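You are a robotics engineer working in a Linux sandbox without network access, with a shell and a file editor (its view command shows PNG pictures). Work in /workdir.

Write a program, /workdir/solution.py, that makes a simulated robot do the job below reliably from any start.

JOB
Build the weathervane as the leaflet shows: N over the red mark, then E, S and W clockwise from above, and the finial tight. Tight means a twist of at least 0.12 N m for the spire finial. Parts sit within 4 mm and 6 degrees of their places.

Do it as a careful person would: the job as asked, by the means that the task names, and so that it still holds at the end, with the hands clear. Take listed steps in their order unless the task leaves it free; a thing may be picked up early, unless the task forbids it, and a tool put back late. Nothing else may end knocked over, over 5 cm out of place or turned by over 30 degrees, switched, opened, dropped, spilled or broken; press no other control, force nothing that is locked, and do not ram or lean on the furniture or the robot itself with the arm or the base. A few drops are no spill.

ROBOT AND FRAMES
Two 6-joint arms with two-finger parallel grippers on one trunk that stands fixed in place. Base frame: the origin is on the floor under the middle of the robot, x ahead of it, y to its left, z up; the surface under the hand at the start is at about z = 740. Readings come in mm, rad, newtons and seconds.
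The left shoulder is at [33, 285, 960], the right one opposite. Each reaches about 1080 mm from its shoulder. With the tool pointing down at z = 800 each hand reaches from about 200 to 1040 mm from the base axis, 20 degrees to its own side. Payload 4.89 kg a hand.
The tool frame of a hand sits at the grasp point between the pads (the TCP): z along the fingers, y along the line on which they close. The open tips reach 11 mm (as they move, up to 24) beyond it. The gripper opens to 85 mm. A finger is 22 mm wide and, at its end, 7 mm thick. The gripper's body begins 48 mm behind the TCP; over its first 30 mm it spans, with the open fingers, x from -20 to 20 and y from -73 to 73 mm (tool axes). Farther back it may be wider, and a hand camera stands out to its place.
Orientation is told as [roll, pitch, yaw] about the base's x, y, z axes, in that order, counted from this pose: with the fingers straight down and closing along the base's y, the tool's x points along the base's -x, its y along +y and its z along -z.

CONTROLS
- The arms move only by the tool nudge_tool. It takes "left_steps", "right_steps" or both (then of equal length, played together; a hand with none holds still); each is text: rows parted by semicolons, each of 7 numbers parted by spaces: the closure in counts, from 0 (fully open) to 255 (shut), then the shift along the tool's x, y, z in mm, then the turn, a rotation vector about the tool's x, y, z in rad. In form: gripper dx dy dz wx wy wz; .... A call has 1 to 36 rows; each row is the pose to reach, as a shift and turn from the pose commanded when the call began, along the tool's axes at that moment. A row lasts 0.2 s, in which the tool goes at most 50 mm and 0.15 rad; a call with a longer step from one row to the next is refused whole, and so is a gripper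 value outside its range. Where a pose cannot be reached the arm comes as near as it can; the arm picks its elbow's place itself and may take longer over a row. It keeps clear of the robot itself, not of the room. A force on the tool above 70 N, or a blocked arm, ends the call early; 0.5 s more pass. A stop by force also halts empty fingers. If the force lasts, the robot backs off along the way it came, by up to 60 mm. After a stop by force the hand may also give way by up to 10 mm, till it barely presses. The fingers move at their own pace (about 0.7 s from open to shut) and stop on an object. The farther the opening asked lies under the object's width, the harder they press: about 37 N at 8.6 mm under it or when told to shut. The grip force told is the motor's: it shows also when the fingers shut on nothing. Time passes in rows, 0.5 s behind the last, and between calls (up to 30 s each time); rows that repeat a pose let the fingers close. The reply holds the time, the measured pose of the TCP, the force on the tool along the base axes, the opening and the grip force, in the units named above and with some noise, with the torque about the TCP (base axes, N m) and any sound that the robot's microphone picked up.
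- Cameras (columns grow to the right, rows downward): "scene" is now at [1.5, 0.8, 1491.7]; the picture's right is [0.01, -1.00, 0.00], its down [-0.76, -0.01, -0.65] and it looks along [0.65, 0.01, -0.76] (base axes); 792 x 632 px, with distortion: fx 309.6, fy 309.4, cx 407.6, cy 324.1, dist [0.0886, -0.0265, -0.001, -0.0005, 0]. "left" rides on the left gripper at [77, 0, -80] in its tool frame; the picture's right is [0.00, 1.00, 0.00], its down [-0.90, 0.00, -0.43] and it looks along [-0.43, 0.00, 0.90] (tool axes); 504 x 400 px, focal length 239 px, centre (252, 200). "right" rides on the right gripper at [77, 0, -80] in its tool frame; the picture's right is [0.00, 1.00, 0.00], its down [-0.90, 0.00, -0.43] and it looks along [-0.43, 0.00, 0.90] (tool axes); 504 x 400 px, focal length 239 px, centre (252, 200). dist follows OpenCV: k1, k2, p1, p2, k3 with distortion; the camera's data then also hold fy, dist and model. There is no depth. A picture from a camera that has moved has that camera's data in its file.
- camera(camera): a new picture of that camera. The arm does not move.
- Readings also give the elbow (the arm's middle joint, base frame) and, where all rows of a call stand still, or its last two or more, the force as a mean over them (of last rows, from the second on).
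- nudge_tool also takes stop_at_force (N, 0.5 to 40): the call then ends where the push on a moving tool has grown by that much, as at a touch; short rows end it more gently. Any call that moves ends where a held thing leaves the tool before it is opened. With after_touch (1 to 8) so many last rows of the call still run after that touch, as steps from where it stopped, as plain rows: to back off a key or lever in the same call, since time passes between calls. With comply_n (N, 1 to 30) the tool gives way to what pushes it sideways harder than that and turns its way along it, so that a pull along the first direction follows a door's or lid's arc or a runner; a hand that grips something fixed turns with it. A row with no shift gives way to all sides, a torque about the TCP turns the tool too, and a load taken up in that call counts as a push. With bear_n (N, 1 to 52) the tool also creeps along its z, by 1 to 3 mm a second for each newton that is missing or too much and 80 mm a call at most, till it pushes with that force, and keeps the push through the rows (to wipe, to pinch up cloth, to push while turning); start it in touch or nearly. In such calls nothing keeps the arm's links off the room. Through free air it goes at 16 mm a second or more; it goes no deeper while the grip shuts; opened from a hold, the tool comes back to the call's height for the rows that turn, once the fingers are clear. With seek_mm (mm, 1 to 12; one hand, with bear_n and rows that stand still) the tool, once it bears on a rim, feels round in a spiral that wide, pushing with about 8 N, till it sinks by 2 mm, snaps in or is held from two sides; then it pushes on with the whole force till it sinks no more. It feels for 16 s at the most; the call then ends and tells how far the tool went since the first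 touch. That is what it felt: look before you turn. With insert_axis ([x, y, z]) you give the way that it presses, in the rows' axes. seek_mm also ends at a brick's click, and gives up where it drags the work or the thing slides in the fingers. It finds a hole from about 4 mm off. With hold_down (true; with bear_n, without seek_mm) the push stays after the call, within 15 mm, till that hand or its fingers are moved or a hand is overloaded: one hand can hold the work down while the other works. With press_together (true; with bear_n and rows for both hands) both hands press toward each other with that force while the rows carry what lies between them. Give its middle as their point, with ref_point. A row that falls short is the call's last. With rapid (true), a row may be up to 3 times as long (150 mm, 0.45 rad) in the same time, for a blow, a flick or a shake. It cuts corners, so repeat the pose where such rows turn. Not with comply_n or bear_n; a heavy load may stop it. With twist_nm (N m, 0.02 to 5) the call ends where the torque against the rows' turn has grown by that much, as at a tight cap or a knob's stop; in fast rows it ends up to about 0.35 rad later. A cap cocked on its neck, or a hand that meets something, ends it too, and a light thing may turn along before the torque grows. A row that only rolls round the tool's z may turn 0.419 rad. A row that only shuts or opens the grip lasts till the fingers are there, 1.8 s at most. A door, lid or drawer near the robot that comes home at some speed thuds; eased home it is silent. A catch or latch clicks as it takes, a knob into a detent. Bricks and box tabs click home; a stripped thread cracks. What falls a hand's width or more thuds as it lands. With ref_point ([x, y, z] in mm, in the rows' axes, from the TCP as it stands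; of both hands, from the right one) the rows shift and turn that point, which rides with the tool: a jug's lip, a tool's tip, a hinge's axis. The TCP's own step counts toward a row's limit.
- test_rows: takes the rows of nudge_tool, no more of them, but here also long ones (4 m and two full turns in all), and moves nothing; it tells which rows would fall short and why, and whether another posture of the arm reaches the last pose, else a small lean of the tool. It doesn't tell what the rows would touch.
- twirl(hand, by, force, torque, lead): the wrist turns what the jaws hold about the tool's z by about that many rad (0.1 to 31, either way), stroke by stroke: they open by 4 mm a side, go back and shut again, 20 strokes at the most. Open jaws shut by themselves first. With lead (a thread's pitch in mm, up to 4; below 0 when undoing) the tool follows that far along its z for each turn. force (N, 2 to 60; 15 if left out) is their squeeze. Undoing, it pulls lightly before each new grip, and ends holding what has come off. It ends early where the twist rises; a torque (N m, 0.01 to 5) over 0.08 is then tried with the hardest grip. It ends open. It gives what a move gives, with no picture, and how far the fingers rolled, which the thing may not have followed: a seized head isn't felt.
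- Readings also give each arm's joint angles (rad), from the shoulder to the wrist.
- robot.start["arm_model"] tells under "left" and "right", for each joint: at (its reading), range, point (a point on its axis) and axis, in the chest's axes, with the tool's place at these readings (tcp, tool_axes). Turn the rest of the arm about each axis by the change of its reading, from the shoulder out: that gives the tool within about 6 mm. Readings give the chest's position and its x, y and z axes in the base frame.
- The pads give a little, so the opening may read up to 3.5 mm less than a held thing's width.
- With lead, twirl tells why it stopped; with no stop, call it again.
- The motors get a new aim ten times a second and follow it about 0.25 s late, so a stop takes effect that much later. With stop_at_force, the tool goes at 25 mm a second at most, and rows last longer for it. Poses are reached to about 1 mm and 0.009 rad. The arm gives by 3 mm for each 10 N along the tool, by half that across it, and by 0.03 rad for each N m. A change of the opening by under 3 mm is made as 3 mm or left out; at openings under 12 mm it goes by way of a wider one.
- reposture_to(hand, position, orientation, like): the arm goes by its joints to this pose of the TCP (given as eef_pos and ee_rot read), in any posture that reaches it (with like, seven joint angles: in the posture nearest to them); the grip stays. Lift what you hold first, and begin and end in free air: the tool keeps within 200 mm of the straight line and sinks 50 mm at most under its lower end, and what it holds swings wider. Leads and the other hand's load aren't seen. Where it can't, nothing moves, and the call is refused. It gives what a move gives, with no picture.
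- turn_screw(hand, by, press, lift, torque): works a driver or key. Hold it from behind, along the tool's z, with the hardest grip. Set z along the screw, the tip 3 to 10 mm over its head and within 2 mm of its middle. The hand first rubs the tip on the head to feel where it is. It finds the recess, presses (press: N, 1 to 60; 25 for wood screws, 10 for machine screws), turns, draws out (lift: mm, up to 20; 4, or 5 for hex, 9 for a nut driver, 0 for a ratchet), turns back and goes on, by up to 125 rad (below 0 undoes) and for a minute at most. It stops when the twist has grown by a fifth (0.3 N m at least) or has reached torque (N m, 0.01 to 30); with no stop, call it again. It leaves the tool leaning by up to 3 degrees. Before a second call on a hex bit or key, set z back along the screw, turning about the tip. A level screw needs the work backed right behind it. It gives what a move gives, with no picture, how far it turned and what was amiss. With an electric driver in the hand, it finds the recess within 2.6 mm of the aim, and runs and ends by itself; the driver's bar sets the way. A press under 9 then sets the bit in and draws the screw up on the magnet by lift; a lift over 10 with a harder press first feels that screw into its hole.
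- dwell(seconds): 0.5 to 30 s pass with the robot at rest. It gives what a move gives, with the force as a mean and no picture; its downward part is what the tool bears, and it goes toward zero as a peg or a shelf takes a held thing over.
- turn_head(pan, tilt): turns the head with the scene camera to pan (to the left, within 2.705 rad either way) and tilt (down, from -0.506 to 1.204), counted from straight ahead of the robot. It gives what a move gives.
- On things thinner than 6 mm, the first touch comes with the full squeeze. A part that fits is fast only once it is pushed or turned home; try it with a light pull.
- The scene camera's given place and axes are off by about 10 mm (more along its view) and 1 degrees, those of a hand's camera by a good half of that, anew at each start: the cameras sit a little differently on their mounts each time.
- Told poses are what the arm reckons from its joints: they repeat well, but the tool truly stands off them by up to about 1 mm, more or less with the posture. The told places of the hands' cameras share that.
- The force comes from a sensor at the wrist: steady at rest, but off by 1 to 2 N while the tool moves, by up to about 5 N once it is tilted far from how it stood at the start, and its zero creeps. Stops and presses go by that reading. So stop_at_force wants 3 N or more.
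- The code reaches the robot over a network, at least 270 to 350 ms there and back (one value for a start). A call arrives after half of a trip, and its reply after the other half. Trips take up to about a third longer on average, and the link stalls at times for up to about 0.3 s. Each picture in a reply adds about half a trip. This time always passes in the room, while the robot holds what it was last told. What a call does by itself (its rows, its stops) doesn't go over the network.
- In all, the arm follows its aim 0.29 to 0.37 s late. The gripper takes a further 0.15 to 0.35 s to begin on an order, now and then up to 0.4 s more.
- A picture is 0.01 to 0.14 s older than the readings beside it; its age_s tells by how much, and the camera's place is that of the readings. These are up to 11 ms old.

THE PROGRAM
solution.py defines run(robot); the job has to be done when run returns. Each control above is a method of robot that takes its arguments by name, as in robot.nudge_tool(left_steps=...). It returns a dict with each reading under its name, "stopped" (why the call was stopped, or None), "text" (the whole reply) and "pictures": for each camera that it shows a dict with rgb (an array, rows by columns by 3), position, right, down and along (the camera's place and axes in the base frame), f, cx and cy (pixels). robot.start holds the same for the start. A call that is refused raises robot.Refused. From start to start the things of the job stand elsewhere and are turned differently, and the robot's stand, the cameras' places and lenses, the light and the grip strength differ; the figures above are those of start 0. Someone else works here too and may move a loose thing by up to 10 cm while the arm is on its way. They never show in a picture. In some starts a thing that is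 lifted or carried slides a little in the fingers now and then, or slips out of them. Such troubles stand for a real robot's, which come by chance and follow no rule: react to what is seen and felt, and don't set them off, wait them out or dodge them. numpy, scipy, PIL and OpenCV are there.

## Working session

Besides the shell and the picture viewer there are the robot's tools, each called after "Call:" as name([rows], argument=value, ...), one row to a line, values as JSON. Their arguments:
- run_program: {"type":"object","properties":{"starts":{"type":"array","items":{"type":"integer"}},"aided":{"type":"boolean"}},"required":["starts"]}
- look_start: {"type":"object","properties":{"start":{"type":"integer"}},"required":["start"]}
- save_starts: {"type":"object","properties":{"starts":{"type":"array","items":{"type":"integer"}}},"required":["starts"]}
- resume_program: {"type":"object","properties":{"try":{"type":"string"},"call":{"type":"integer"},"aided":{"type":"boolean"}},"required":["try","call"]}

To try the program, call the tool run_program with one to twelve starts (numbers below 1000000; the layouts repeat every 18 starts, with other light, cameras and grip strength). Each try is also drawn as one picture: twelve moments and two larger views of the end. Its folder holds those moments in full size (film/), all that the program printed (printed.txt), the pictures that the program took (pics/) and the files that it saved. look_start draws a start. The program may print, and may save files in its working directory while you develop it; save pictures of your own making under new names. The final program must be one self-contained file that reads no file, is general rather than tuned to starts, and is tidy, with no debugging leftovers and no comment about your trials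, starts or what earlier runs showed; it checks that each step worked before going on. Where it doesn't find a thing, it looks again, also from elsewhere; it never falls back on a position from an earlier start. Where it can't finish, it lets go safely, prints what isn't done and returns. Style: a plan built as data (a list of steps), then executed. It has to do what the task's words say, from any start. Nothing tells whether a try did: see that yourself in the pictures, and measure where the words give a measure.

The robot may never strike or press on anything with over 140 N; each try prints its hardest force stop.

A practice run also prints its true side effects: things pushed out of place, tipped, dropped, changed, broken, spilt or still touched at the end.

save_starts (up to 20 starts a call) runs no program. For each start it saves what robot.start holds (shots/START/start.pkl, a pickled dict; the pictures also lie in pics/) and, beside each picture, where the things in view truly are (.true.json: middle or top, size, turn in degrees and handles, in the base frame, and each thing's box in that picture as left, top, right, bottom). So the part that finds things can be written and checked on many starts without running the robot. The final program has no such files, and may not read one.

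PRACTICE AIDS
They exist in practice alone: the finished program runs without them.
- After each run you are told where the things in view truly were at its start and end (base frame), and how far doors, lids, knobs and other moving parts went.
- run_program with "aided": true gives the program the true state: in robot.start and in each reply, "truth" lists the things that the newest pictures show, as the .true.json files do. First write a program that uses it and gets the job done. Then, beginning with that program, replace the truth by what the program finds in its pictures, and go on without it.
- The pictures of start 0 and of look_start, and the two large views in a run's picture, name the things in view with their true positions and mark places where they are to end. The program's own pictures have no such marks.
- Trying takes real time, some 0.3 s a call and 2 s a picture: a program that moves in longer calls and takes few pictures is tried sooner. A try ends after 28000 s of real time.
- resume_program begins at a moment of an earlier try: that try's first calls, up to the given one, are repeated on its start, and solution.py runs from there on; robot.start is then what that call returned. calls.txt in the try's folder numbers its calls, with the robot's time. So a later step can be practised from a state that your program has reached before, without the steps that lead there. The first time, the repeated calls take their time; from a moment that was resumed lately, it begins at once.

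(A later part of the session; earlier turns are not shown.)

```bash
cd /workdir/dev; cat s5_world.py s6_grips.py
```

```text
# ---------------------------------------------------------------- the bench

FAIR, GOOD = 0.3, 0.55
LOOSE, ON_TABLE = (5, 5, 5, 8, 8, 8), (20, 20, 0.3, 0.01, 0.01, 5)
AT_REST, ON_MAST = (1.5, 1.5, 0.1, 0.01, 0.01, 0.3), (0.6, 0.6, 0.15, 0.8, 0.8, 1.5)
UPRIGHT = [np.eye(4)]
ANYHOW = UPRIGHT + [turn("x", 90), turn("x", -90), turn("y", 90), turn("y", -90), turn("x", 180)]


@lru_cache(maxsize=None)
def telltale(name):
    """The solids by which a thing is sought. What a board's pegs hold tells its ends apart."""
    if name not in FLAT[1:]:
        return SHAPES[name]
    return Shape(SHAPES[name].solids[:1]
                 + [SHAPES[names[0]].solids[0].placed(place) for names, place in STOCK.get(name, ())])


def levelled(name, frame):
    """The pose with the last errors taken out if the thing is seen to stand on the table or on a board."""
    middle = SHAPES[name].middle
    for other in symmetries(name):
        level = pointed(frame @ other @ shift(*middle), UP) @ shift(*-middle)
        for floor in (TABLE, TABLE + 18):
            if abs(level[2, 3] - floor) < 2 and difference(level, frame @ other)[1] < (7 if name in GLOBES else 3):
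                return shift(z=floor - level[2, 3]) @ level
    return frame


class Bench:
    """Where the things on the table are, as far as the pictures have shown it."""

    def __init__(self):
        self.frames = {}
        self.mounted = []
        self.last_seen = {}
        self.mirages = []
        self.table = np.array([[250.0, -540.0], [1030.0, 540.0]])

    def find_edges(self, views):
        """Moves the bounds of the table top, which begin at a safe guess, to where its colour ends."""
        for end, axis, lines in ((1, 0, range(950, 1400, 4)), (1, 1, range(480, 850, 4)),
                                 (0, 0, range(100, 500, 4)), (0, 1, range(-900, -450, 4))):
            along = range(400, 1000, 10) if axis else range(-300, 500, 10)
            spots = np.array(list(product(lines, along, [TABLE])))[:, [axis, 1 - axis, 2]]
            outward = np.eye(3)[axis] * (12 if end else -12)
            steps, counts = np.zeros((2, len(spots)))
            for view in views:
                r, light, b = np.moveaxis(np.log(cv2.blur(view.smooth, (3, 3)) + 6) - view.camera.tone, 2, 0)
                table = np.exp(-((r - b) / 0.08) ** 2 - (light / 0.6) ** 2)
                seen = view.sees(spots - outward) & view.sees(spots + outward)
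                steps += seen * (view.read(table, spots - outward) - view.read(table, spots + outward))
                counts += seen
            contrast = steps.reshape(len(lines), -1).sum(1) / (counts.reshape(len(lines), -1).sum(1) + 10)
            if contrast.max() > 0.2:
                self.table[end, axis] = lines[contrast.argmax()]

    def disbelieve(self, name):
        """Forgets a part that a close look did not show, and distrusts what looks like it there."""
        self.mirages.append((name, carried(self.frames.pop(name), SHAPES[name].middle)))

    def credible(self, name, frame):
        """Whether a part may be at this pose: not on the leaflet, whose drawings look like parts, nor at a mirage."""
        middle = carried(frame, SHAPES[name].middle)
        beside = (SHAPES["leaflet"].solids[0].planes @ inverse(self.frames["leaflet"]) @ np.r_[middle, 1]).max()
        return beside > 9 and all(other != name or np.linalg.norm(middle - place) > 12 for other, place in self.mirages)

    def things(self, but=(), changed=()):
        frames = {**self.frames, **dict(changed)}
        return [Thing(SHAPES[name], frame) for name, frame in frames.items() if name not in but]

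    def moved(self, name, frame):
        """The poses that change if a thing stands so: the foot carries what is mounted on it."""
        riders = self.mounted if name == "foot" else []
        return {name: frame, **{rider: frame @ inverse(self.frames[name]) @ self.frames[rider] for rider in riders}}

    def enter(self, name, frame):
        """Takes note of a thing's pose, and that the table reaches at least as far as a thing that stands flat."""
        self.frames.update(self.moved(name, frame))
        self.last_seen[name] = carried(frame, SHAPES[name].middle)
        if name in FLAT:
            corners = np.vstack([carried(frame, SHAPES[name].points)[:, :2], self.table])
            self.table = np.array([corners.min(0), corners.max(0)])

    def eased(self, frame):
        """The pose in which an upright part comes off a peg without wedging and taking the board along.

        That is a slight lean towards the board's middle, the way that the board would tip.
        """
        offsets = [(self.frames[board] - frame)[:3, 3] * (1, 1, 0) for board in STOCK if board in self.frames]
        lean = sum(0.022 * unit(offset) for offset in offsets if np.linalg.norm(offset) < 135)
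        return pointed(frame, UP + lean) if angle_between(frame[:3, 2], UP) < 6 else frame

    def refine(self, name, frame, views, but=(), slack=None):
        """The fitted pose, and how well it explains the pictures, from 0 to 1.

        With a given slack the thing is expected there, so that less of it has to be in view.
        """
        changed, least = self.moved(name, frame), 0.05 if slack else 0.2
        slack = slack or (ON_TABLE if name in FLAT else LOOSE)
        reaches = (24, 24, 16, 12, 8, 5, 3, 2) if name in FLAT[1:] else (6, 4, 3, 2)
        others = self.things([name, *but], changed)
        frame, matched = fit(Thing(SHAPES[name], frame), views, others, slack, reaches=reaches)
        if name not in FLAT and not self.credible(name, frame):
            return frame, 0.0
        hiding = self.things([name, *but, *STOCK], changed)
        return frame, matched * support(Thing(telltale(name), frame), views, hiding, least)

    def update(self, name, views, slack=None):
        """Fits a thing anew to fresh views, in doubt trying other postures too; tells whether it is there."""
        frame, merit = self.refine(name, self.frames[name], views, slack=slack)
        note("update", len(views), merit, np.array(difference(frame, self.frames[name])), against(name, frame))  # dev
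        if merit < GOOD and not slack and name not in GLOBES:
            clues = [(view, view.evidence(self.things([name, *STOCK]))) for view in views]
            middle = carried(frame, SHAPES[name].middle)
            for start in self.settle(name, middle, clues, ANYHOW)[:3]:
                other, better = self.refine(name, start, views)
                note("  other", better, np.array(difference(other, frame)), against(name, other))  # dev
                better -= 0.03 + np.linalg.norm(carried(other, SHAPES[name].middle) - middle) / 200
                if better > merit:
                    frame, merit = other, better
        if merit > FAIR:
            self.enter(name, levelled(name, frame))
        return merit > FAIR

    def check(self, views):
        """Forgets the parts that are gone from their places, and follows the larger things to their new ones."""
        for name in [name for name in self.frames if name not in self.mounted]:
            frame, merit = self.refine(name, self.frames[name], views)
            note("check", merit, against(name, frame))  # dev
            if merit > FAIR and difference(frame, self.frames[name])[0] > 4:
                self.enter(name, frame)
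            if merit < GOOD and name in FLAT:
                self.find([name], views, least=merit + 0.1)
            elif merit < FAIR:
                del self.frames[name]

    def free_spots(self):
        """Some spots of the table in easy reach that are far from everything."""
        spots = np.array(list(product(range(420, 860, 20), range(-440, 460, 20), [TABLE])))
        tree = cKDTree(np.vstack([carried(frame, shape.surface)[:, :2] for shape, frame in self.things()]))
        room = np.minimum(tree.query(spots[:, :2])[0], np.minimum(spots[:, :2] - self.table[0],
                                                                    self.table[1] - spots[:, :2]).min(1))
        chosen = []
        for _ in range(4):
            chosen.append(spots[room.argmax()])
            room[np.linalg.norm(spots - chosen[-1], axis=1) < 120] = 0
        return chosen

    def places(self, names, clues):
        """Where to try for such things: on their pegs, on the build, and where their paint is seen."""
        shape, flat = telltale(names[0]), names[0] in FLAT
        homes = [(board, place) for board in STOCK for held, place in STOCK[board] if names[0] in held]
        homes += [(step.on, step.place) for step in PLAN if step.part in names and step.part in self.last_seen]
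        places = [carried(self.frames[base] @ place, shape.middle) for base, place in homes if base in self.frames]
        axes = [np.arange(low, high, 10 if flat else 4) for low, high in self.table.T]
        heights = TABLE + np.array([shape.middle[2]] if flat else (6, 18, 30, 42, 54))
        spots = np.stack(np.meshgrid(*axes, heights, indexing="ij"), axis=3)
        return places + [spot for spot in sightings(shape, clues, spots, 3 if flat else 8)
                         if all(np.linalg.norm(spot - place) > 25 for place in places)]

    def settle(self, name, place, clues, postures):
        """The pose near a place that the clues speak for most, for each posture; a board's both ways round."""
        shape = telltale(name)
        size = shape.solids[0].radius
        spread = (size / 8, size / 8, 0, 0, 0, 8) if name in FLAT else (4, 4, 4, 7, 7, 10)
        random = np.random.default_rng(0)
        found = []
        for posture in UPRIGHT if name in FLAT else postures:
            frames = np.array([shift(*place) @ turn("z", yaw) @ posture @ shift(*-shape.middle)
                               for yaw in range(0, 360, 6)])
            frames = jiggled(np.repeat(frames, 12, axis=0), shape.middle, spread, random)
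            found.append(anneal(shape, frames, clues, spread))
        best = [frame for frame, _ in sorted(found, key=lambda pair: -pair[1])]
        return best + [best[0] @ turn("z", 180)] if name in STOCK else best

    def find(self, names, views, postures=UPRIGHT, least=FAIR):
        """Looks all over the table for things that resemble each other; returns those that it found."""
        clues = [(view, view.evidence(self.things([*names, *STOCK]))) for view in views]
        tries = [[max((self.refine(name, frame, views, names)
                       for frame in self.settle(name, place, clues, postures)[:3]), key=lambda pair: pair[1])
                  for name in names] for place in self.places(names, clues)]
        rivals = Obstacles(self.things(names if names[0] in FLAT else [*names, *FLAT]))
        rows, taken = [], []
        for row in sorted(tries, key=lambda row: -max(merit for _, merit in row)):
            best = np.argmax([merit for _, merit in row])
            points = carried(row[best][0], SHAPES[names[best]].surface[::5])
            if all(np.mean(tree.query(points)[0] < 4) < 0.3 for tree in (rivals.tree, *taken)):
                rows.append(row)
                taken.append(cKDTree(points))
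        merits = np.array([[merit for _, merit in row] for row in rows]).reshape(-1, len(names))
        found = {names[k]: rows[i][k][0] for i, k in zip(*linear_sum_assignment(-merits)) if merits[i, k] > least}
        for name, frame in found.items():
            self.enter(name, frame)
        note("find", names, merits.max(0) if merits.size else None, [against(n, f) for n, f in found.items()])  # dev
        return found


def read_letter(frame, views):
    """Which letter the arm at this pose bears; None if no view shows it from the side."""
    view = max(views, key=lambda v: abs(unit(v.frame[:3, 3] - carried(frame, (64, 0, 27))) @ frame[:3, 1]))
    spots = np.array(list(product(range(45, 84), [0], range(12, 48))), float)
    seen = view.sees(carried(frame, spots))
    if abs(unit(view.frame[:3, 3] - carried(frame, (64, 0, 27))) @ frame[:3, 1]) < 0.4 or seen.mean() < 0.8:
        return None
    drawn = {name: np.any([solid.holds(spots) for solid in SHAPES[name].solids], axis=0) for name in LETTERS}
    likeness = {name: max(np.corrcoef(drawn[name][seen], -np.log(6 + view.read(
        view.smooth[:, :, 1], carried(frame, spots[seen] + (dx, 0, dz)))))[0, 1]
        for dx, dz in product(range(-2, 3), range(-3, 4))) for name in LETTERS}
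    note("letter", (100 * np.array(list(likeness.values()))).astype(int))  # dev
    return max(likeness, key=likeness.get) if max(likeness.values()) > 0.45 else None


# ---------------------------------------------------------------- grips

Grip = namedtuple("Grip", "cost tool width")


def pinch(cost, point, facing, slant, width, floor, edge=0):
    """A grip on a point of a part, drawn back till the finger tips stand at the floor's height.

    The point lies `edge` from the middle of the pads, towards their lower edge.
    """
    lean = np.radians(slant)
    lowest = point[2] - tip_reach(width) * np.cos(lean) - (11 - edge) * abs(np.sin(lean))
    back = max(0, floor - lowest) / np.cos(lean)
    return Grip(cost, tool_pose(point, facing, slant) @ shift(-edge * np.sign(slant), 0, -back), width)


def rolled(plain, height, angles):
    """The grips for a part that lies turned by such angles about a line along its x at this height."""
    return [grip._replace(cost=grip.cost + 30, tool=shift(z=height) @ turn("x", angle) @ shift(z=-height) @ grip.tool)
            for grip in plain for angle in angles]


@lru_cache(maxsize=None)
def grips(name):
    """The tool poses in which a part can be held, in its own frame."""
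    if name in GLOBES:
        width, back = (56, 7) if name == "large globe" else (39, 11)
        return [Grip(abs(slant) / 8, tool_pose(SHAPES[name].middle, 0, slant) @ shift(z=-back), width)
                for slant in (0, 20, 30, 37, 44, 52, 65, 80, -52, -65, -80)]
    if name == "hub":
        plain = [pinch(slant / 8 + floor, (0, 0, 14), 0, slant, 77, floor)
                 for slant in (0, 20, 35, 42, 50) for floor in (3, 6, 9)]
        return plain + rolled(plain, 13, [180])
    if name in LETTERS:
        ways = ((0, 1), (180, -1))
        plain = [pinch(cost + facing / 30, (x, 0, 6), facing, sign * slant, 12, floor) for facing, sign in ways
                 for cost, x, slant, floor in ((0, 7, 0, 1.8), (8, 7, -12, 1.8), (14, 13, 8, 1.8), (25, 21, 14, -5))]
        by_rod = [pinch(abs(slant - 30) / 5 + floor, (34.5 + slant / 8, 0, 6), facing, -sign * slant, 6, floor,
                        slant / 5.5)
                  for facing, sign in ways for slant in (15, 30, 45) for floor in (2.4, 4)]
        by_block = [pinch(slant / 5, (17, 0, 6), facing, sign * slant, 12, 2.2, slant / 5.5)
                    for facing, sign in ways for slant in (0, 20)]
        return plain + rolled(by_rod + by_block, 6, (90, -90))
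    if name == "arrow":
        plain = [pinch(abs(slant) / 3 + abs(aside) / 2, (0, 0, 22), facing + aside, slant, 17, 4)
                 for facing in (0, 180) for aside in (0, 15, -15) for slant in (0, 15, -15, 30, -30)]
        by_shaft = [pinch(abs(slant) / 10, (x, 0, 22.3), facing, slant, 6, 18.3, abs(slant) / 5.5)
                    for x in (45, -33) for facing in (0, 180) for slant in (0, 30, -30)]
        return plain + rolled(by_shaft, 22.3, (90, -90))
    width = 22 if name == "ring" else 23
    plain = [pinch(cost, (0, 0, 6), 0, slant, width, floor, edge)
             for cost, slant, floor, edge in ((0, 0, 1.8, 0), (8, 20, 1.8, 5), (15, 45, 1.8, 8), (15, -45, 1.8, 8),
                                              (20, 45, -0.4, 2), (20, -45, -0.4, 2), (7, 3.2, 1.8, 0))]
    return plain + [Grip(30, tool_pose((0, 0, 7), 0, slant) @ shift(z=-18), width) for slant in (65, -65, 90, -90)]


@lru_cache(maxsize=None)
def pinches(name):
    """All the ways of pinching some piece of a part between opposite faces, in its own frame."""
    if name in GLOBES:
        return [grip._replace(tool=other @ grip.tool) for other in symmetries(name)
                for grip in rolled(grips(name), SHAPES[name].middle[2], (0, 30, -30, 60, -60))]
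    solids = [solid for solid in SHAPES[name].solids if solid.facing is None]
    balance = np.average([solid.middle for solid in solids], axis=0, weights=[solid.hull.volume for solid in solids])
    surface, found = np.vstack([solid.surface(1.2) for solid in solids]), []
    closings = [np.eye(4), turn("x", 90)] + [turn("z", angle) for angle in (45, 90, 135)]
    for closing, angle in product(closings, range(0, 360, 15)):
        axes = shift(*balance) @ closing @ turn("y", angle)
        points = carried(inverse(axes), surface)
        for x, depth in product(range(-90, 91, 5), (4, 5.5, 8, 11, 15, 20)):
            strip = points[abs(points[:, 0] - x) < 13]
            tip = strip[:, 2].min(initial=np.inf) + depth
            near = strip[strip[:, 2] < tip + 1]
            held = near[(abs(near[:, 0] - x) < 9) & (near[:, 2] < tip - 2)]
            if not len(held) or not max(2.8, np.ptp(near[:, 1]) - 1.5) < np.ptp(held[:, 1]) < FULL_GAP - 7:
                continue
            low, high = held[:, 1].min(), held[:, 1].max()
            one, two = (held[abs(held[:, 1] - face) < 0.5][:, ::2] for face in (low, high))
            first, last = np.maximum(one.min(0), two.min(0)), np.minimum(one.max(0), two.max(0))
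            if (last - first).min() > -0.5 and (last - first).max() > 2:
                cost = np.linalg.norm(first + last) / 6 + 30 / (tip - first[1]) + 30 / (2 + (last - first).max())
                tool = axes @ shift(x, (low + high) / 2, tip - tip_reach(high - low))
                found += [Grip(cost, tool @ turn("z", roll), high - low) for roll in (0, 180)]
    return found


def way_in_and_out(tool):
    """Some poses that a hand passes as it goes into a grip and lifts."""
    return [tool @ shift(z=-z) for z in (0, 15, 30, 55)] + [shift(z=z) @ tool for z in (20, 45)]


def opening(width):
    return min(FULL_GAP, width + 12)


def awkwardness(hand, tool):
    """A cost for a pose that turns the wrist far, stretches the arm or lies across the other arm's side."""
    skeleton = arm_skeleton(hand, tool)
    if skeleton is None:
        return np.inf
    return skeleton.roll ** 2 + max(0, 25 - skeleton.spare) + max(0, -SIDE[hand] * tool[1, 3]) / 25


def easiest(hand, frames, grip, tightness, limit):
    """The part's pose among the frames that suits the grip best, with its cost; no pose if none is under the limit."""
    best = (limit, None)
    for cost, k in sorted((awkwardness(hand, frame @ grip.tool), k) for k, frame in enumerate(frames)):
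        if cost >= best[0]:
            break
        best = min(best, (cost + tightness(frames[k] @ grip.tool), frames[k]), key=lambda pair: pair[0])
    return best


def meetings(name, giving, taking):
    """Poses of a part in the air between the arms in which two grips on it lean equally from above, lowest first."""
    pointing = unit(giving.tool[:3, 2] + taking.tool[:3, 2])
    level = turn("y", 180) @ inverse(pointed(shift(*SHAPES[name].middle), pointing))
    return [[shift(x, y, TABLE + height) @ turn("z", yaw) @ level
             for x, y, yaw in product((470, 600, 730), (-140, 0, 140), range(0, 360, 30))]
            for height in (110, 200, 330)]


def view_pose(target, distance, facing, slant):
    """The tool pose that shows the target between the middle of the picture and the side away from the fingers."""
    tool = tool_pose((0, 0, 0), facing, slant)
    dip = np.radians(12 + slant / 4)
    return shift(*(target - carried(tool, MOUNT[:3, 3] + distance * np.array([-np.sin(dip), 0, np.cos(dip)])))) @ tool
```

```bash
cd /workdir/dev; cat s8_job.py
```

```text
# ---------------------------------------------------------------- the plan

Step = namedtuple("Step", "part on place entry twist", defaults=[0])
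Handover = namedtuple("Handover", "part grips on", defaults=[None])
Move = namedtuple("Move", "cost arm grip frame")

SOCKET = shift(SOCKET_OUT, 0, SOCKET_TOP)
PLAN = [
    Step("large globe", "foot", shift(z=50), MAST_TOP - 50),
    Step("hub", "foot", shift(z=102), MAST_TOP - 102),
    Step("N", "hub", turn("z", 0) @ SOCKET, PEG),
    Step("E", "hub", turn("z", -90) @ SOCKET, PEG),
    Step("S", "hub", turn("z", 180) @ SOCKET, PEG),
    Step("W", "hub", turn("z", 90) @ SOCKET, PEG),
    Step("small globe", "foot", shift(z=128), MAST_TOP - 128),
    Step("ring", "foot", shift(z=164), MAST_TOP - 164),
    Step("arrow", "foot", shift(z=176), MAST_TOP - 176),
    Step("finial", "foot", shift(z=210.4), MAST_TOP - 210.4, twist=0.2),
]
FEELERS = [np.eye(4), np.eye(4), shift(x=1.5), shift(x=-1.5),
           shift(y=1.2) @ turn("z", 2), shift(y=-1.2) @ turn("z", -2)]
HEAVIEST = 4.2
VANTAGES = [shift(-12, 18), shift(-12, -18), shift(-15), np.eye(4)]


def hover_height(step):
    return step.entry + (8 if step.twist else 12)


class Planner(Scout):
    """Chooses the arm, the grip and the stopovers by which a part gets to its place."""

    def __init__(self, robot):
        super().__init__(robot)
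        self.used = Counter()
        self.dead_ends = []

    def untried(self, frame):
        """Whether the pose differs from those to which no way was found for the part."""
        return all(max(difference(frame, other)) > 25 for other in self.dead_ends)

    def seat(self, step):
        return self.bench.frames[step.on] @ step.place if step.on else step.place

    def table_places(self, name, postures=UPRIGHT, yaws=range(0, 360, 60)):
        """Steps that set a part down on the free spots of the table."""
        obstacles, shape = Obstacles(self.bench.things([name])), SHAPES[name]
        frames = [shift(*spot) @ turn("z", yaw) @ shift(z=-carried(posture, shape.points)[:, 2].min()) @ posture
                  for spot in self.bench.free_spots() for posture in postures for yaw in yaws]
        return [Step(name, None, frame, 10) for frame in frames if obstacles.to_boxes(frame, shape.boxes).min() > 20]

    def places(self, step):
        """The step itself, then stopovers: places from which the part can go on to it with a new grip."""
        name, onward = step.part, [step]
        yield step
        if name in LETTERS:
            vacant = [other.place for other in PLAN if other.part in LETTERS and other.part not in self.bench.mounted]
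            stopovers = [step._replace(place=place @ turn("z", yaw)) for place in vacant for yaw in (0, 90, -90)]
        elif name == "arrow":
            stopovers = [step._replace(place=step.place @ turn("z", yaw)) for yaw in range(45, 360, 45)]
        else:
            stopovers = self.table_places(name, yaws=[0] if name in ROUND else range(0, 360, 60))
        if name in SELF_RIGHTING:
            stopovers += self.table_places(name, [turn("y", 25)])
        for stopover in stopovers:
            if self.best_move(step, self.seat(stopover)):
                onward.append(stopover)
                yield stopover
        if name not in ROUND:
            onward = [Handover(name, {arm: self.onward_grips(arm, onward) for arm in self.arms})]
            yield onward[0]
        if name not in GLOBES:
            fallen = self.table_places(name, [turn("x", a) for a in ([180] if name == "hub" else (90, -90))])
            yield from (lying for lying in fallen if any(self.best_move(place, lying.place) for place in onward[:2]))

    def onward_grips(self, arm, places):
        """The grips with which the arm can put a part in one of the places, the best first."""
        name = places[0].part
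        obstacles, costs = self.obstacles(arm, but=[name]), {}
        for (rank, place), (number, grip) in product(enumerate(places), enumerate(grips(name))):
            if number not in costs and self.best_seat(arm, obstacles, place, grip)[1] is not None:
                costs[number] = grip.cost + 50 * min(rank, 1)
        return [grips(name)[number]._replace(cost=costs[number], tool=other @ grips(name)[number].tool)
                for number in sorted(costs, key=costs.get) for other in symmetries(name)]

    def best_seat(self, arm, obstacles, place, grip, limit=np.inf):
        """The cost of putting the part down with this grip and the pose that it then has; none if it cannot be done."""
        def tightness(tool):
            if place.on and (tool[2, 0] > 0.55 or abs(tool[2, 1]) > 0.3):
                return np.inf
            path = [shift(z=z) @ tool for z in np.linspace(2.5, hover_height(place), 3 + int(place.entry / 25))]
            path += [backed(arm.hand, path[0], back) for back in (25, 50)]
            return obstacles.tightness(arm.hand, path, opening(grip.width) - 4)

        if isinstance(place, Handover):
            return self.best_meeting(arm, obstacles, place, grip, limit)[:2]
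        if not place.on and not self.untried(place.place):
            return limit, None
        if place.twist and (angle_between(-grip.tool[:3, 2], UP) > 4.5 or np.linalg.norm(grip.tool[:2, 3]) > 2.5):
            return limit, None
        return easiest(arm.hand, [self.seat(place) @ other for other in symmetries(place.part)], grip, tightness, limit)

    def best_meeting(self, giver, obstacles, handover, giving, limit=np.inf):
        """The cost of passing the part from this grip to the other hand, its pose then, and that hand's grip."""
        taker, shape = self.other(giver), SHAPES[handover.part]
        hand = Obstacles([Thing(hand_shape(round(gap), True), giving.tool)
                          for gap in (giving.width, opening(giving.width))])
        for taking in handover.grips[taker]:
            path = [taking.tool @ shift(z=-back) for back in (0, 25, 55)]
            if (taking.cost > limit or angle_between(giving.tool[:3, 2], taking.tool[:3, 2]) < 60
                    or min(hand.to_boxes(tool, hand_boxes(opening(taking.width))).min() for tool in path) < 3):
                continue
            around = self.obstacles(taker, but=[handover.part])
            sides = [(giver, obstacles, giving), (taker, around, taking)]

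            def roomy(frame):
                return (self.untried(frame) and obstacles.to_boxes(frame, shape.boxes).min() > 20
                        and all(near.beside(other.hand, frame @ other_grip.tool).clearances(
                            arm.hand, frame @ grip.tool @ shift(z=-back), opening(grip.width)).min() > 20
                            for (arm, near, grip), (other, _, other_grip) in (sides, sides[::-1])
                            for back in (55, 0, 140)))

            for frames in meetings(handover.part, giving, taking):
                costs = [awkwardness(giver.hand, frame @ giving.tool) + awkwardness(taker.hand, frame @ taking.tool)
                         for frame in frames]
                for cost, frame in [(costs[k], frames[k]) for k in np.argsort(costs)[:40] if costs[k] < np.inf]:
                    if roomy(frame):
                        cost += taking.cost
                        return (cost, frame, taking) if cost < limit else (limit, None, None)
        return limit, None, None

    def best_move(self, place, start, anywhere=False):
        """The arm and grip that best bring the part from a pose to the place, or anywhere; None if there are none."""
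        name, best = place.part, Move(np.inf, None, None, None)
        frames = [start @ other for other in symmetries(name)]
        for arm in self.arms:
            obstacles = self.obstacles(arm, but=[name])
            for grip in grips(name):
                def tightness(tool):
                    return (obstacles.tightness(arm.hand, way_in_and_out(tool), opening(grip.width))
                            + obstacles.tightness(arm.hand, [tool], grip.width) / 2)

                cost = grip.cost + 3 * self.used[name, arm.hand, grip.tool.tobytes()]
                taking, frame = easiest(arm.hand, frames, grip, tightness, best.cost - cost)
                if frame is not None and anywhere:
                    return Move(cost + taking, arm, grip, frame)
                if frame is not None:
                    putting, seat = self.best_seat(arm, obstacles, place, grip, best.cost - cost - taking)
                    if seat is not None:
                        best = Move(cost + taking + putting, arm, grip, frame)
        return best if best.arm else None

    def rescue(self, name):
        """The arm and pinch that best get a part out of a tight spot."""
        frame, best = self.bench.frames[name], Move(np.inf, None, None, None)
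        for arm in self.arms:
            around, with_part = self.obstacles(arm, but=[name]), self.obstacles(arm)
            options = [(grip.cost + angle_between(-(frame @ grip.tool)[:3, 2], UP) / 4
                        + 10 * self.used[name, arm.hand, grip.tool.tobytes()], grip) for grip in pinches(name)
                       if (frame @ grip.tool)[2, 2] < -0.1]
            for cost, grip in sorted(options, key=lambda option: option[0]):
                tool = frame @ grip.tool
                cost += awkwardness(arm.hand, tool) if cost < best.cost else 0
                if cost < best.cost and with_part.to_boxes(tool, hand_boxes(opening(grip.width))).min() > 1:
                    cost += (around.tightness(arm.hand, way_in_and_out(tool), opening(grip.width))
                             + around.tightness(arm.hand, [tool], grip.width)) / 3
                    best = min(best, Move(cost, arm, grip, frame), key=lambda move: move.cost)
        if not best.arm:
            raise Trouble(f"there is no grip for the {name}")
        return best

    def next_move(self, step):
        """The move that takes the part to its place, or else to a stopover; None if there is neither."""
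        start = self.bench.frames[step.part]
        places = self.places(step) if self.best_move(step, start, anywhere=True) else ()
        return next(filter(None, (self.best_move(place, start) for place in places)), None)

    def clearing(self, step):
        """A step that sets aside the loose part which keeps the hand from the step's own; None if there is none."""
        frames = self.bench.frames
        for name in [name for name in frames if name not in (*FLAT, *LETTERS, *self.bench.mounted, step.part)]:
            offsets = carried(frames[name], SHAPES[name].points) - frames[step.part][:3, 3]
            if np.linalg.norm(offsets, axis=1).min() < 120:
                frame = frames.pop(name)
                helps = self.next_move(step)
                frames[name] = frame
                for place in self.table_places(name) if helps else ():
                    if self.best_move(place, frame):
                        return place
        return None

    def fitting(self, arm, place):
        """The pose of the held part at the place that suits the present grip; None if none does."""
        return self.best_seat(arm, self.obstacles(arm), place, arm.grip)[1]

    def last_resorts(self, arm, name):
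        """Steps that lay the held part on the table as it hangs under the hand, the easiest first."""
        posture = turn("y", 180) @ pose(arm.load.frame[:3, :3])
        tips = carried(posture @ inverse(arm.load.frame), (0, 0, tip_reach(arm.width)))[2]
        lift = max(0, carried(posture, SHAPES[name].points)[:, 2].min() - tips)
        places = self.table_places(name, [posture], range(0, 360, 90))
        for place in sorted(places, key=lambda place: awkwardness(arm.hand, place.place @ arm.grip.tool)):
            yield place._replace(place=shift(z=lift) @ place.place)


# ---------------------------------------------------------------- the work

class Builder(Planner):
    """Carries out the steps of the plan."""

    def __init__(self, robot):
        super().__init__(robot)
        self.active = self.arms[0]
        self.makeshift = False
        self.tight = False

    def seated(self, step, height=3.0):
        """Whether the part was last seen in its place, or no more than so much above it."""
        seat, frame, middle = self.seat(step), self.bench.frames[step.part], SHAPES[step.part].middle
        error = carried(frame, middle) - carried(seat, middle)
        if not step.on:
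            return np.linalg.norm(error) < 30
        askew = min(difference(seat @ other, frame)[1] for other in symmetries(step.part))
        return np.linalg.norm(error[:2]) < 3.5 and -3.5 < error[2] < height and (askew < 6 or step.part in ROUND)

    def identify(self, step):
        """Inspects the step's part, making sure of a letter by reading it; returns the views."""
        name, frames = step.part, self.bench.frames
        for _ in LETTERS:
            if name not in frames:
                break
            if not self.seated(step, 10):
                move = self.best_move(step, frames[name])
                self.active = move.arm if move else self.arms[int(frames[name][1, 3] < 0)]
            views = self.inspect(self.active, name)
            letter = name in LETTERS and read_letter(frames[name], views)
            if not letter or letter in (name, *self.bench.mounted):
                return views
            swapped = {letter: frames.pop(name), name: frames.pop(letter, None)}
            frames.update({key: frame for key, frame in swapped.items() if frame is not None})
        raise Trouble(f"the {name} was not found")

    def take(self, name, move, views):
        """Picks the part up, after a last look at it from just outside the grip."""
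        arm, grip, middle = move.arm, move.grip, SHAPES[name].middle
        note("move", name, arm.hand, move.cost, grip.tool[:3, 3], grip.width, "slant %.0f" % angle_between(-grip.tool[:3, 2], UP))  # dev
        self.reach_for(name, move)
        view = self.view(arm)
        seen, merit = self.bench.refine(name, move.frame, [view], slack=LOOSE)
        note("before", merit, np.array(difference(seen, move.frame)))  # dev
        if merit < FAIR / 2 or np.linalg.norm(carried(seen, middle) - carried(move.frame, middle)) > 6:
            raise Trouble(f"the {name} has moved")
        frame = levelled(name, self.bench.refine(name, move.frame, views + [view])[0])
        note("final", np.array(difference(frame, move.frame)), against(name, frame))  # dev
        self.grasp(arm, name, frame, grip)
        self.lift(arm, name, frame)

    def lift(self, arm, name, frame):
        """Raises the gripped part clear of what it stood on, weighs it, and measures it in the fingers."""
        on_mast = np.linalg.norm((frame - self.bench.frames["foot"])[:2, 3]) < 10
        height, inside = TABLE + MAST_TOP + 12 - frame[2, 3] if on_mast else 45, arm.aim
        del self.bench.frames[name]
        self.bench.mirages.clear()
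        eased = shift(z=1) @ self.bench.eased(frame) @ inverse(frame) @ inside
        stopped = arm.line(eased, stop_at_force=20) or arm.line(shift(z=height) @ eased, 15, stop_at_force=20)
        note("weight", name, arm.tare - arm.rest())  # dev
        if stopped or (arm.tare - arm.rest())[2] > HEAVIEST:
            arm.line(inside, stop_at_force=8)
            self.bench.enter(name, frame)
            arm.let_go()
            raise Trouble(f"the {name} does not come away")
        self.view(arm)

    def approach(self, arm, frame, grip):
        """Opens the fingers and brings them just outside the grip; tells whether there was a way."""
        arm.set_gap(opening(grip.width))
        return self.travel(arm, [frame @ grip.tool @ shift(z=-55)])

    def reach_for(self, name, move):
        """Brings the move's hand just outside its grip, with the other one out of the way."""
        self.used[name, move.arm.hand, move.grip.tool.tobytes()] += 1
        self.active = move.arm
        self.park(self.other(move.arm))
        if not self.approach(move.arm, move.frame, move.grip):
            raise Trouble(f"the {move.arm.hand} hand has no way to the {name}")

    def grasp(self, arm, name, frame, grip):
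        """Goes in and grips; backs out again if the fingers do not close on the part's width."""
        outside, inside, arm.tare = arm.aim, frame @ grip.tool, arm.rest()
        if not arm.line(inside, stop_at_force=8) or difference(arm.tool, inside)[0] < 2.5:
            held = inverse(arm.tool) @ frame
            arm.set_gap(0)
            note("gap", arm.gap, unscrew(inverse(arm.aim) @ arm.tool) * [1, 1, 1, 57, 57, 57], arm.force)  # dev
            if -3.5 < arm.gap - grip.width < 2.5:
                arm.load, arm.sure, arm.width, arm.misses = Thing(SHAPES[name], held), held, arm.gap, 0
                return
            arm.set_gap(opening(grip.width))
        arm.line(outside, stop_at_force=15)
        raise Trouble(f"the {name} could not be gripped")

    def hand_over(self, giver, handover):
        """Holds the part out, has the other hand grip it, and lets go."""
        taker = self.other(giver)
        self.park(taker)
        for _ in range(5):
            _, planned, grip = self.best_meeting(giver, self.obstacles(giver), handover, giver.grip)
            if planned is None:
                return
            if self.travel(giver, [planned @ giver.grip.tool]):
                self.view(giver)
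                frame = giver.tool @ giver.load.frame
                note("HANDOVER", frame[:3, 3], against(handover.part, frame))  # dev
                if giver.slid:
                    return
                if max(difference(planned, frame)) > 5:
                    continue
                if self.approach(taker, frame, grip):
                    break
            self.dead_ends.append(planned)
        else:
            raise Trouble(f"the hands cannot meet to pass the {handover.part} on")
        self.grasp(taker, handover.part, frame, grip)
        self.active, self.makeshift = taker, False
        giver.let_go()
        self.park(giver)
        self.view(taker)

    def sight(self, arm, step):
        """Measures the held part and what it goes on in one view; tells whether the view showed the latter."""
        views = [self.view(arm)]
        if step.on and not self.bench.update("foot", views, AT_REST):
            return False
        if step.on == "hub":
            self.bench.enter("hub", self.bench.refine("hub", self.bench.frames["hub"], views, slack=ON_MAST)[0])
            note("hub", against("hub", self.bench.frames["hub"]))  # dev
        return True

    def confirm_foot(self, arm):
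        """Makes sure from above that the foot still stands where it did; returns the views."""
        foot = self.bench.frames["foot"]
        views = [view for facing in (-35, 35) for view in self.look(arm, carried(foot, (0, 0, 110)), 260, facing, 15)]
        if not self.bench.update("foot", views, AT_REST):
            raise Trouble("the foot is not where it was")
        return views

    def put(self, arm, step, feeler):
        """Brings the held part over the step's place, a little aside if so told; lets go if it goes home."""
        name, hover, confirmed = step.part, hover_height(step), False

        def above(height):
            return shift(z=height) @ self.seat(step) @ turned @ arm.grip.tool

        note("put", "direct" if any(step is s for s in PLAN) else "STOPOVER %s %.0f %.0f" % (step.place[:3, 3], heading(step.place[:3, 0]), angle_between(step.place[:3, 2], UP)), unscrew(feeler)[:2])  # dev
        self.park(self.other(arm))
        for _ in range(5):
            frame = self.fitting(arm, step)
            if frame is None:
                return
            turned = inverse(self.seat(step)) @ frame @ feeler
            planned = above(hover)
            if not self.travel(arm, [planned @ aside for aside in VANTAGES]):
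                if step.on:
                    raise Trouble(f"there is no way to the place of the {name}")
                self.dead_ends.append(step.place)
                return
            seen = self.sight(arm, step)
            if arm.slid:
                return
            if not seen and not confirmed:
                confirmed = self.confirm_foot(arm)
            elif max(difference(planned, above(hover))) < 5 and arm_skeleton(arm.hand, above(hover)):
                break
        else:
            raise Trouble(f"the {name} does not stay put in the fingers")
        top = above(hover)
        note("spare", arm_skeleton(arm.hand, top).spare)  # dev
        if (arm.line(top, stop_at_force=8) or arm.line(above(step.entry + 4), stop_at_force=8)
                or not self.lower(arm, above(0), step.entry - 1.1 if step.twist else 6)):
            note("MISS")  # dev
            arm.misses += 1
            arm.line(shift(z=(top - arm.aim)[2, 3]) @ arm.aim, stop_at_force=25)
            return
        self.bench.enter(name, self.seat(step))
        if step.twist:
            self.tighten(arm, step)
        arm.let_go()

    def lower(self, arm, home, within):
        """Lowers the held part; tells whether it bears on something no higher than so much above its seat."""
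        free, height = arm.rest(), np.inf
        for depth in (2.5, 4, 4, 4):
            stopped = arm.line(shift(z=-depth) @ home, 2, stop_at_force=11)
            before, height = height, (arm.tool - home)[2, 3]
            note("lower", bool(stopped), arm.force - free, (arm.tool - home)[:3, 3])  # dev
            if height < within and (stopped or (arm.rest() - free)[2] > 3):
                return True
            if before - height < 3:
                break
        return False

    def tighten(self, arm, step):
        """Screws the part down till the wrist feels the step's twist twice in a row, and ends with a firmer turn."""
        arm.load, felt = None, 0
        for _ in range(8):
            stopped = arm.twirl(12, torque=step.twist)
            felt = felt + 1 if stopped and "torque asked for" in stopped else 0
            if felt == 2 or (stopped and not felt):
                break
        self.tight = felt == 2
        if self.tight:
            arm.twirl(1, torque=1.4 * step.twist)

    def retighten(self, step, move):
        """Goes on screwing a part that is on its thread; takes it off again if it has jammed short of its seat."""
        arm, grip = move.arm, move.grip
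        frame, jammed, self.tight = move.frame, self.tight, False
        self.reach_for(step.part, move)
        self.grasp(arm, step.part, frame, grip)
        load, arm.load = arm.load, None
        for _ in range(4 * jammed):
            arm.twirl(-12)
            if arm.gap < grip.width + 2:
                arm.load = load
                return self.lift(arm, step.part, frame)
        self.tighten(arm, step)
        return arm.let_go()

    def deliver(self, arm, step):
        """Takes the held part to the first place that its grip allows: its own, a stopover or any free spot."""
        if arm.slid or arm.misses in (1, 4):
            self.show(arm)
        places = islice(self.places(step), int(arm.misses >= len(FEELERS)), None)
        if self.makeshift:
            places = (place for place in places if not place.on)
        places = chain(places, self.last_resorts(arm, step.part))
        place = next((place for place in places if self.fitting(arm, place) is not None), None)
        if place is None:
            raise Trouble("the part cannot be put down")
        if isinstance(place, Handover):
            self.hand_over(arm, place)
        else:
            self.put(arm, place, FEELERS[arm.misses % len(FEELERS)])

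    def advance(self, step):
        """Takes the next action for a part that is not in a hand; tells whether it is seen to be fitted instead."""
        views = self.identify(step)
        if self.seated(step, 2 if step.twist else 3) and (self.tight or not step.twist):
            return True
        frame = self.bench.frames[step.part]
        if step.twist and self.seated(step, step.entry):
            move = self.best_move(step, pointed(frame, UP))
            if not move:
                raise Trouble(f"there is no grip to turn the {step.part}")
            self.retighten(step, move)
            return False
        move = self.next_move(step)
        clearing = None if move else self.clearing(step)
        if clearing:
            self.carry_out(clearing)
        else:
            self.makeshift = not move
            self.take(step.part, move or self.rescue(step.part), views)
        return False

    def carry_out(self, step):
        """Goes on from whatever state the part is in till it is seen in its place."""
        troubles, self.dead_ends = 0, []
        for _ in range(40):
            try:
                if self.in_doubt:
                    self.take_stock()
                if self.active.load:
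                    self.deliver(self.active, step)
                elif self.advance(step):
                    if step.on:
                        self.bench.enter(step.part, self.seat(step))
                        self.bench.mounted.append(step.part)
                    return
            except Trouble as trouble:
                print(f"Fitting the {step.part}: {trouble}")
                note("TROUBLE", trouble)  # dev
                self.in_doubt, troubles = True, troubles + 1
                if troubles > 7:
                    break
        self.lay_down(step)
        raise Trouble(f"the {step.part} could not be fitted")

    def lay_down(self, step):
        """Sets the step's part down on the table if it is still in a hand."""
        for _ in range(4):
            self.makeshift = True
            if self.active.load:
                with suppress(Trouble):
                    self.deliver(self.active, step)

    def review(self):
        """Looks at the finished build from two sides; returns the steps of letters that are no longer in place."""
        views = self.confirm_foot(self.active)
        doubtful = [step for step in PLAN if step.part in LETTERS
                    and not (self.bench.update(step.part, views) and self.seated(step))]
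        for step in doubtful:
            self.bench.mounted.remove(step.part)
        return doubtful


def run(robot):
    builder = Builder(robot)
    try:
        builder.survey()
        for step in PLAN:
            builder.carry_out(step)
        for step in builder.review():
            builder.carry_out(step)
        print("The weathervane is built and its finial is tight.")
    except Trouble as trouble:
        left = [step.part for step in PLAN if step.part not in builder.bench.mounted]
        print(f"Stopped because {trouble}. Not fitted: {', '.join(left) or 'nothing'}.")
    finally:
        builder.withdraw()
```

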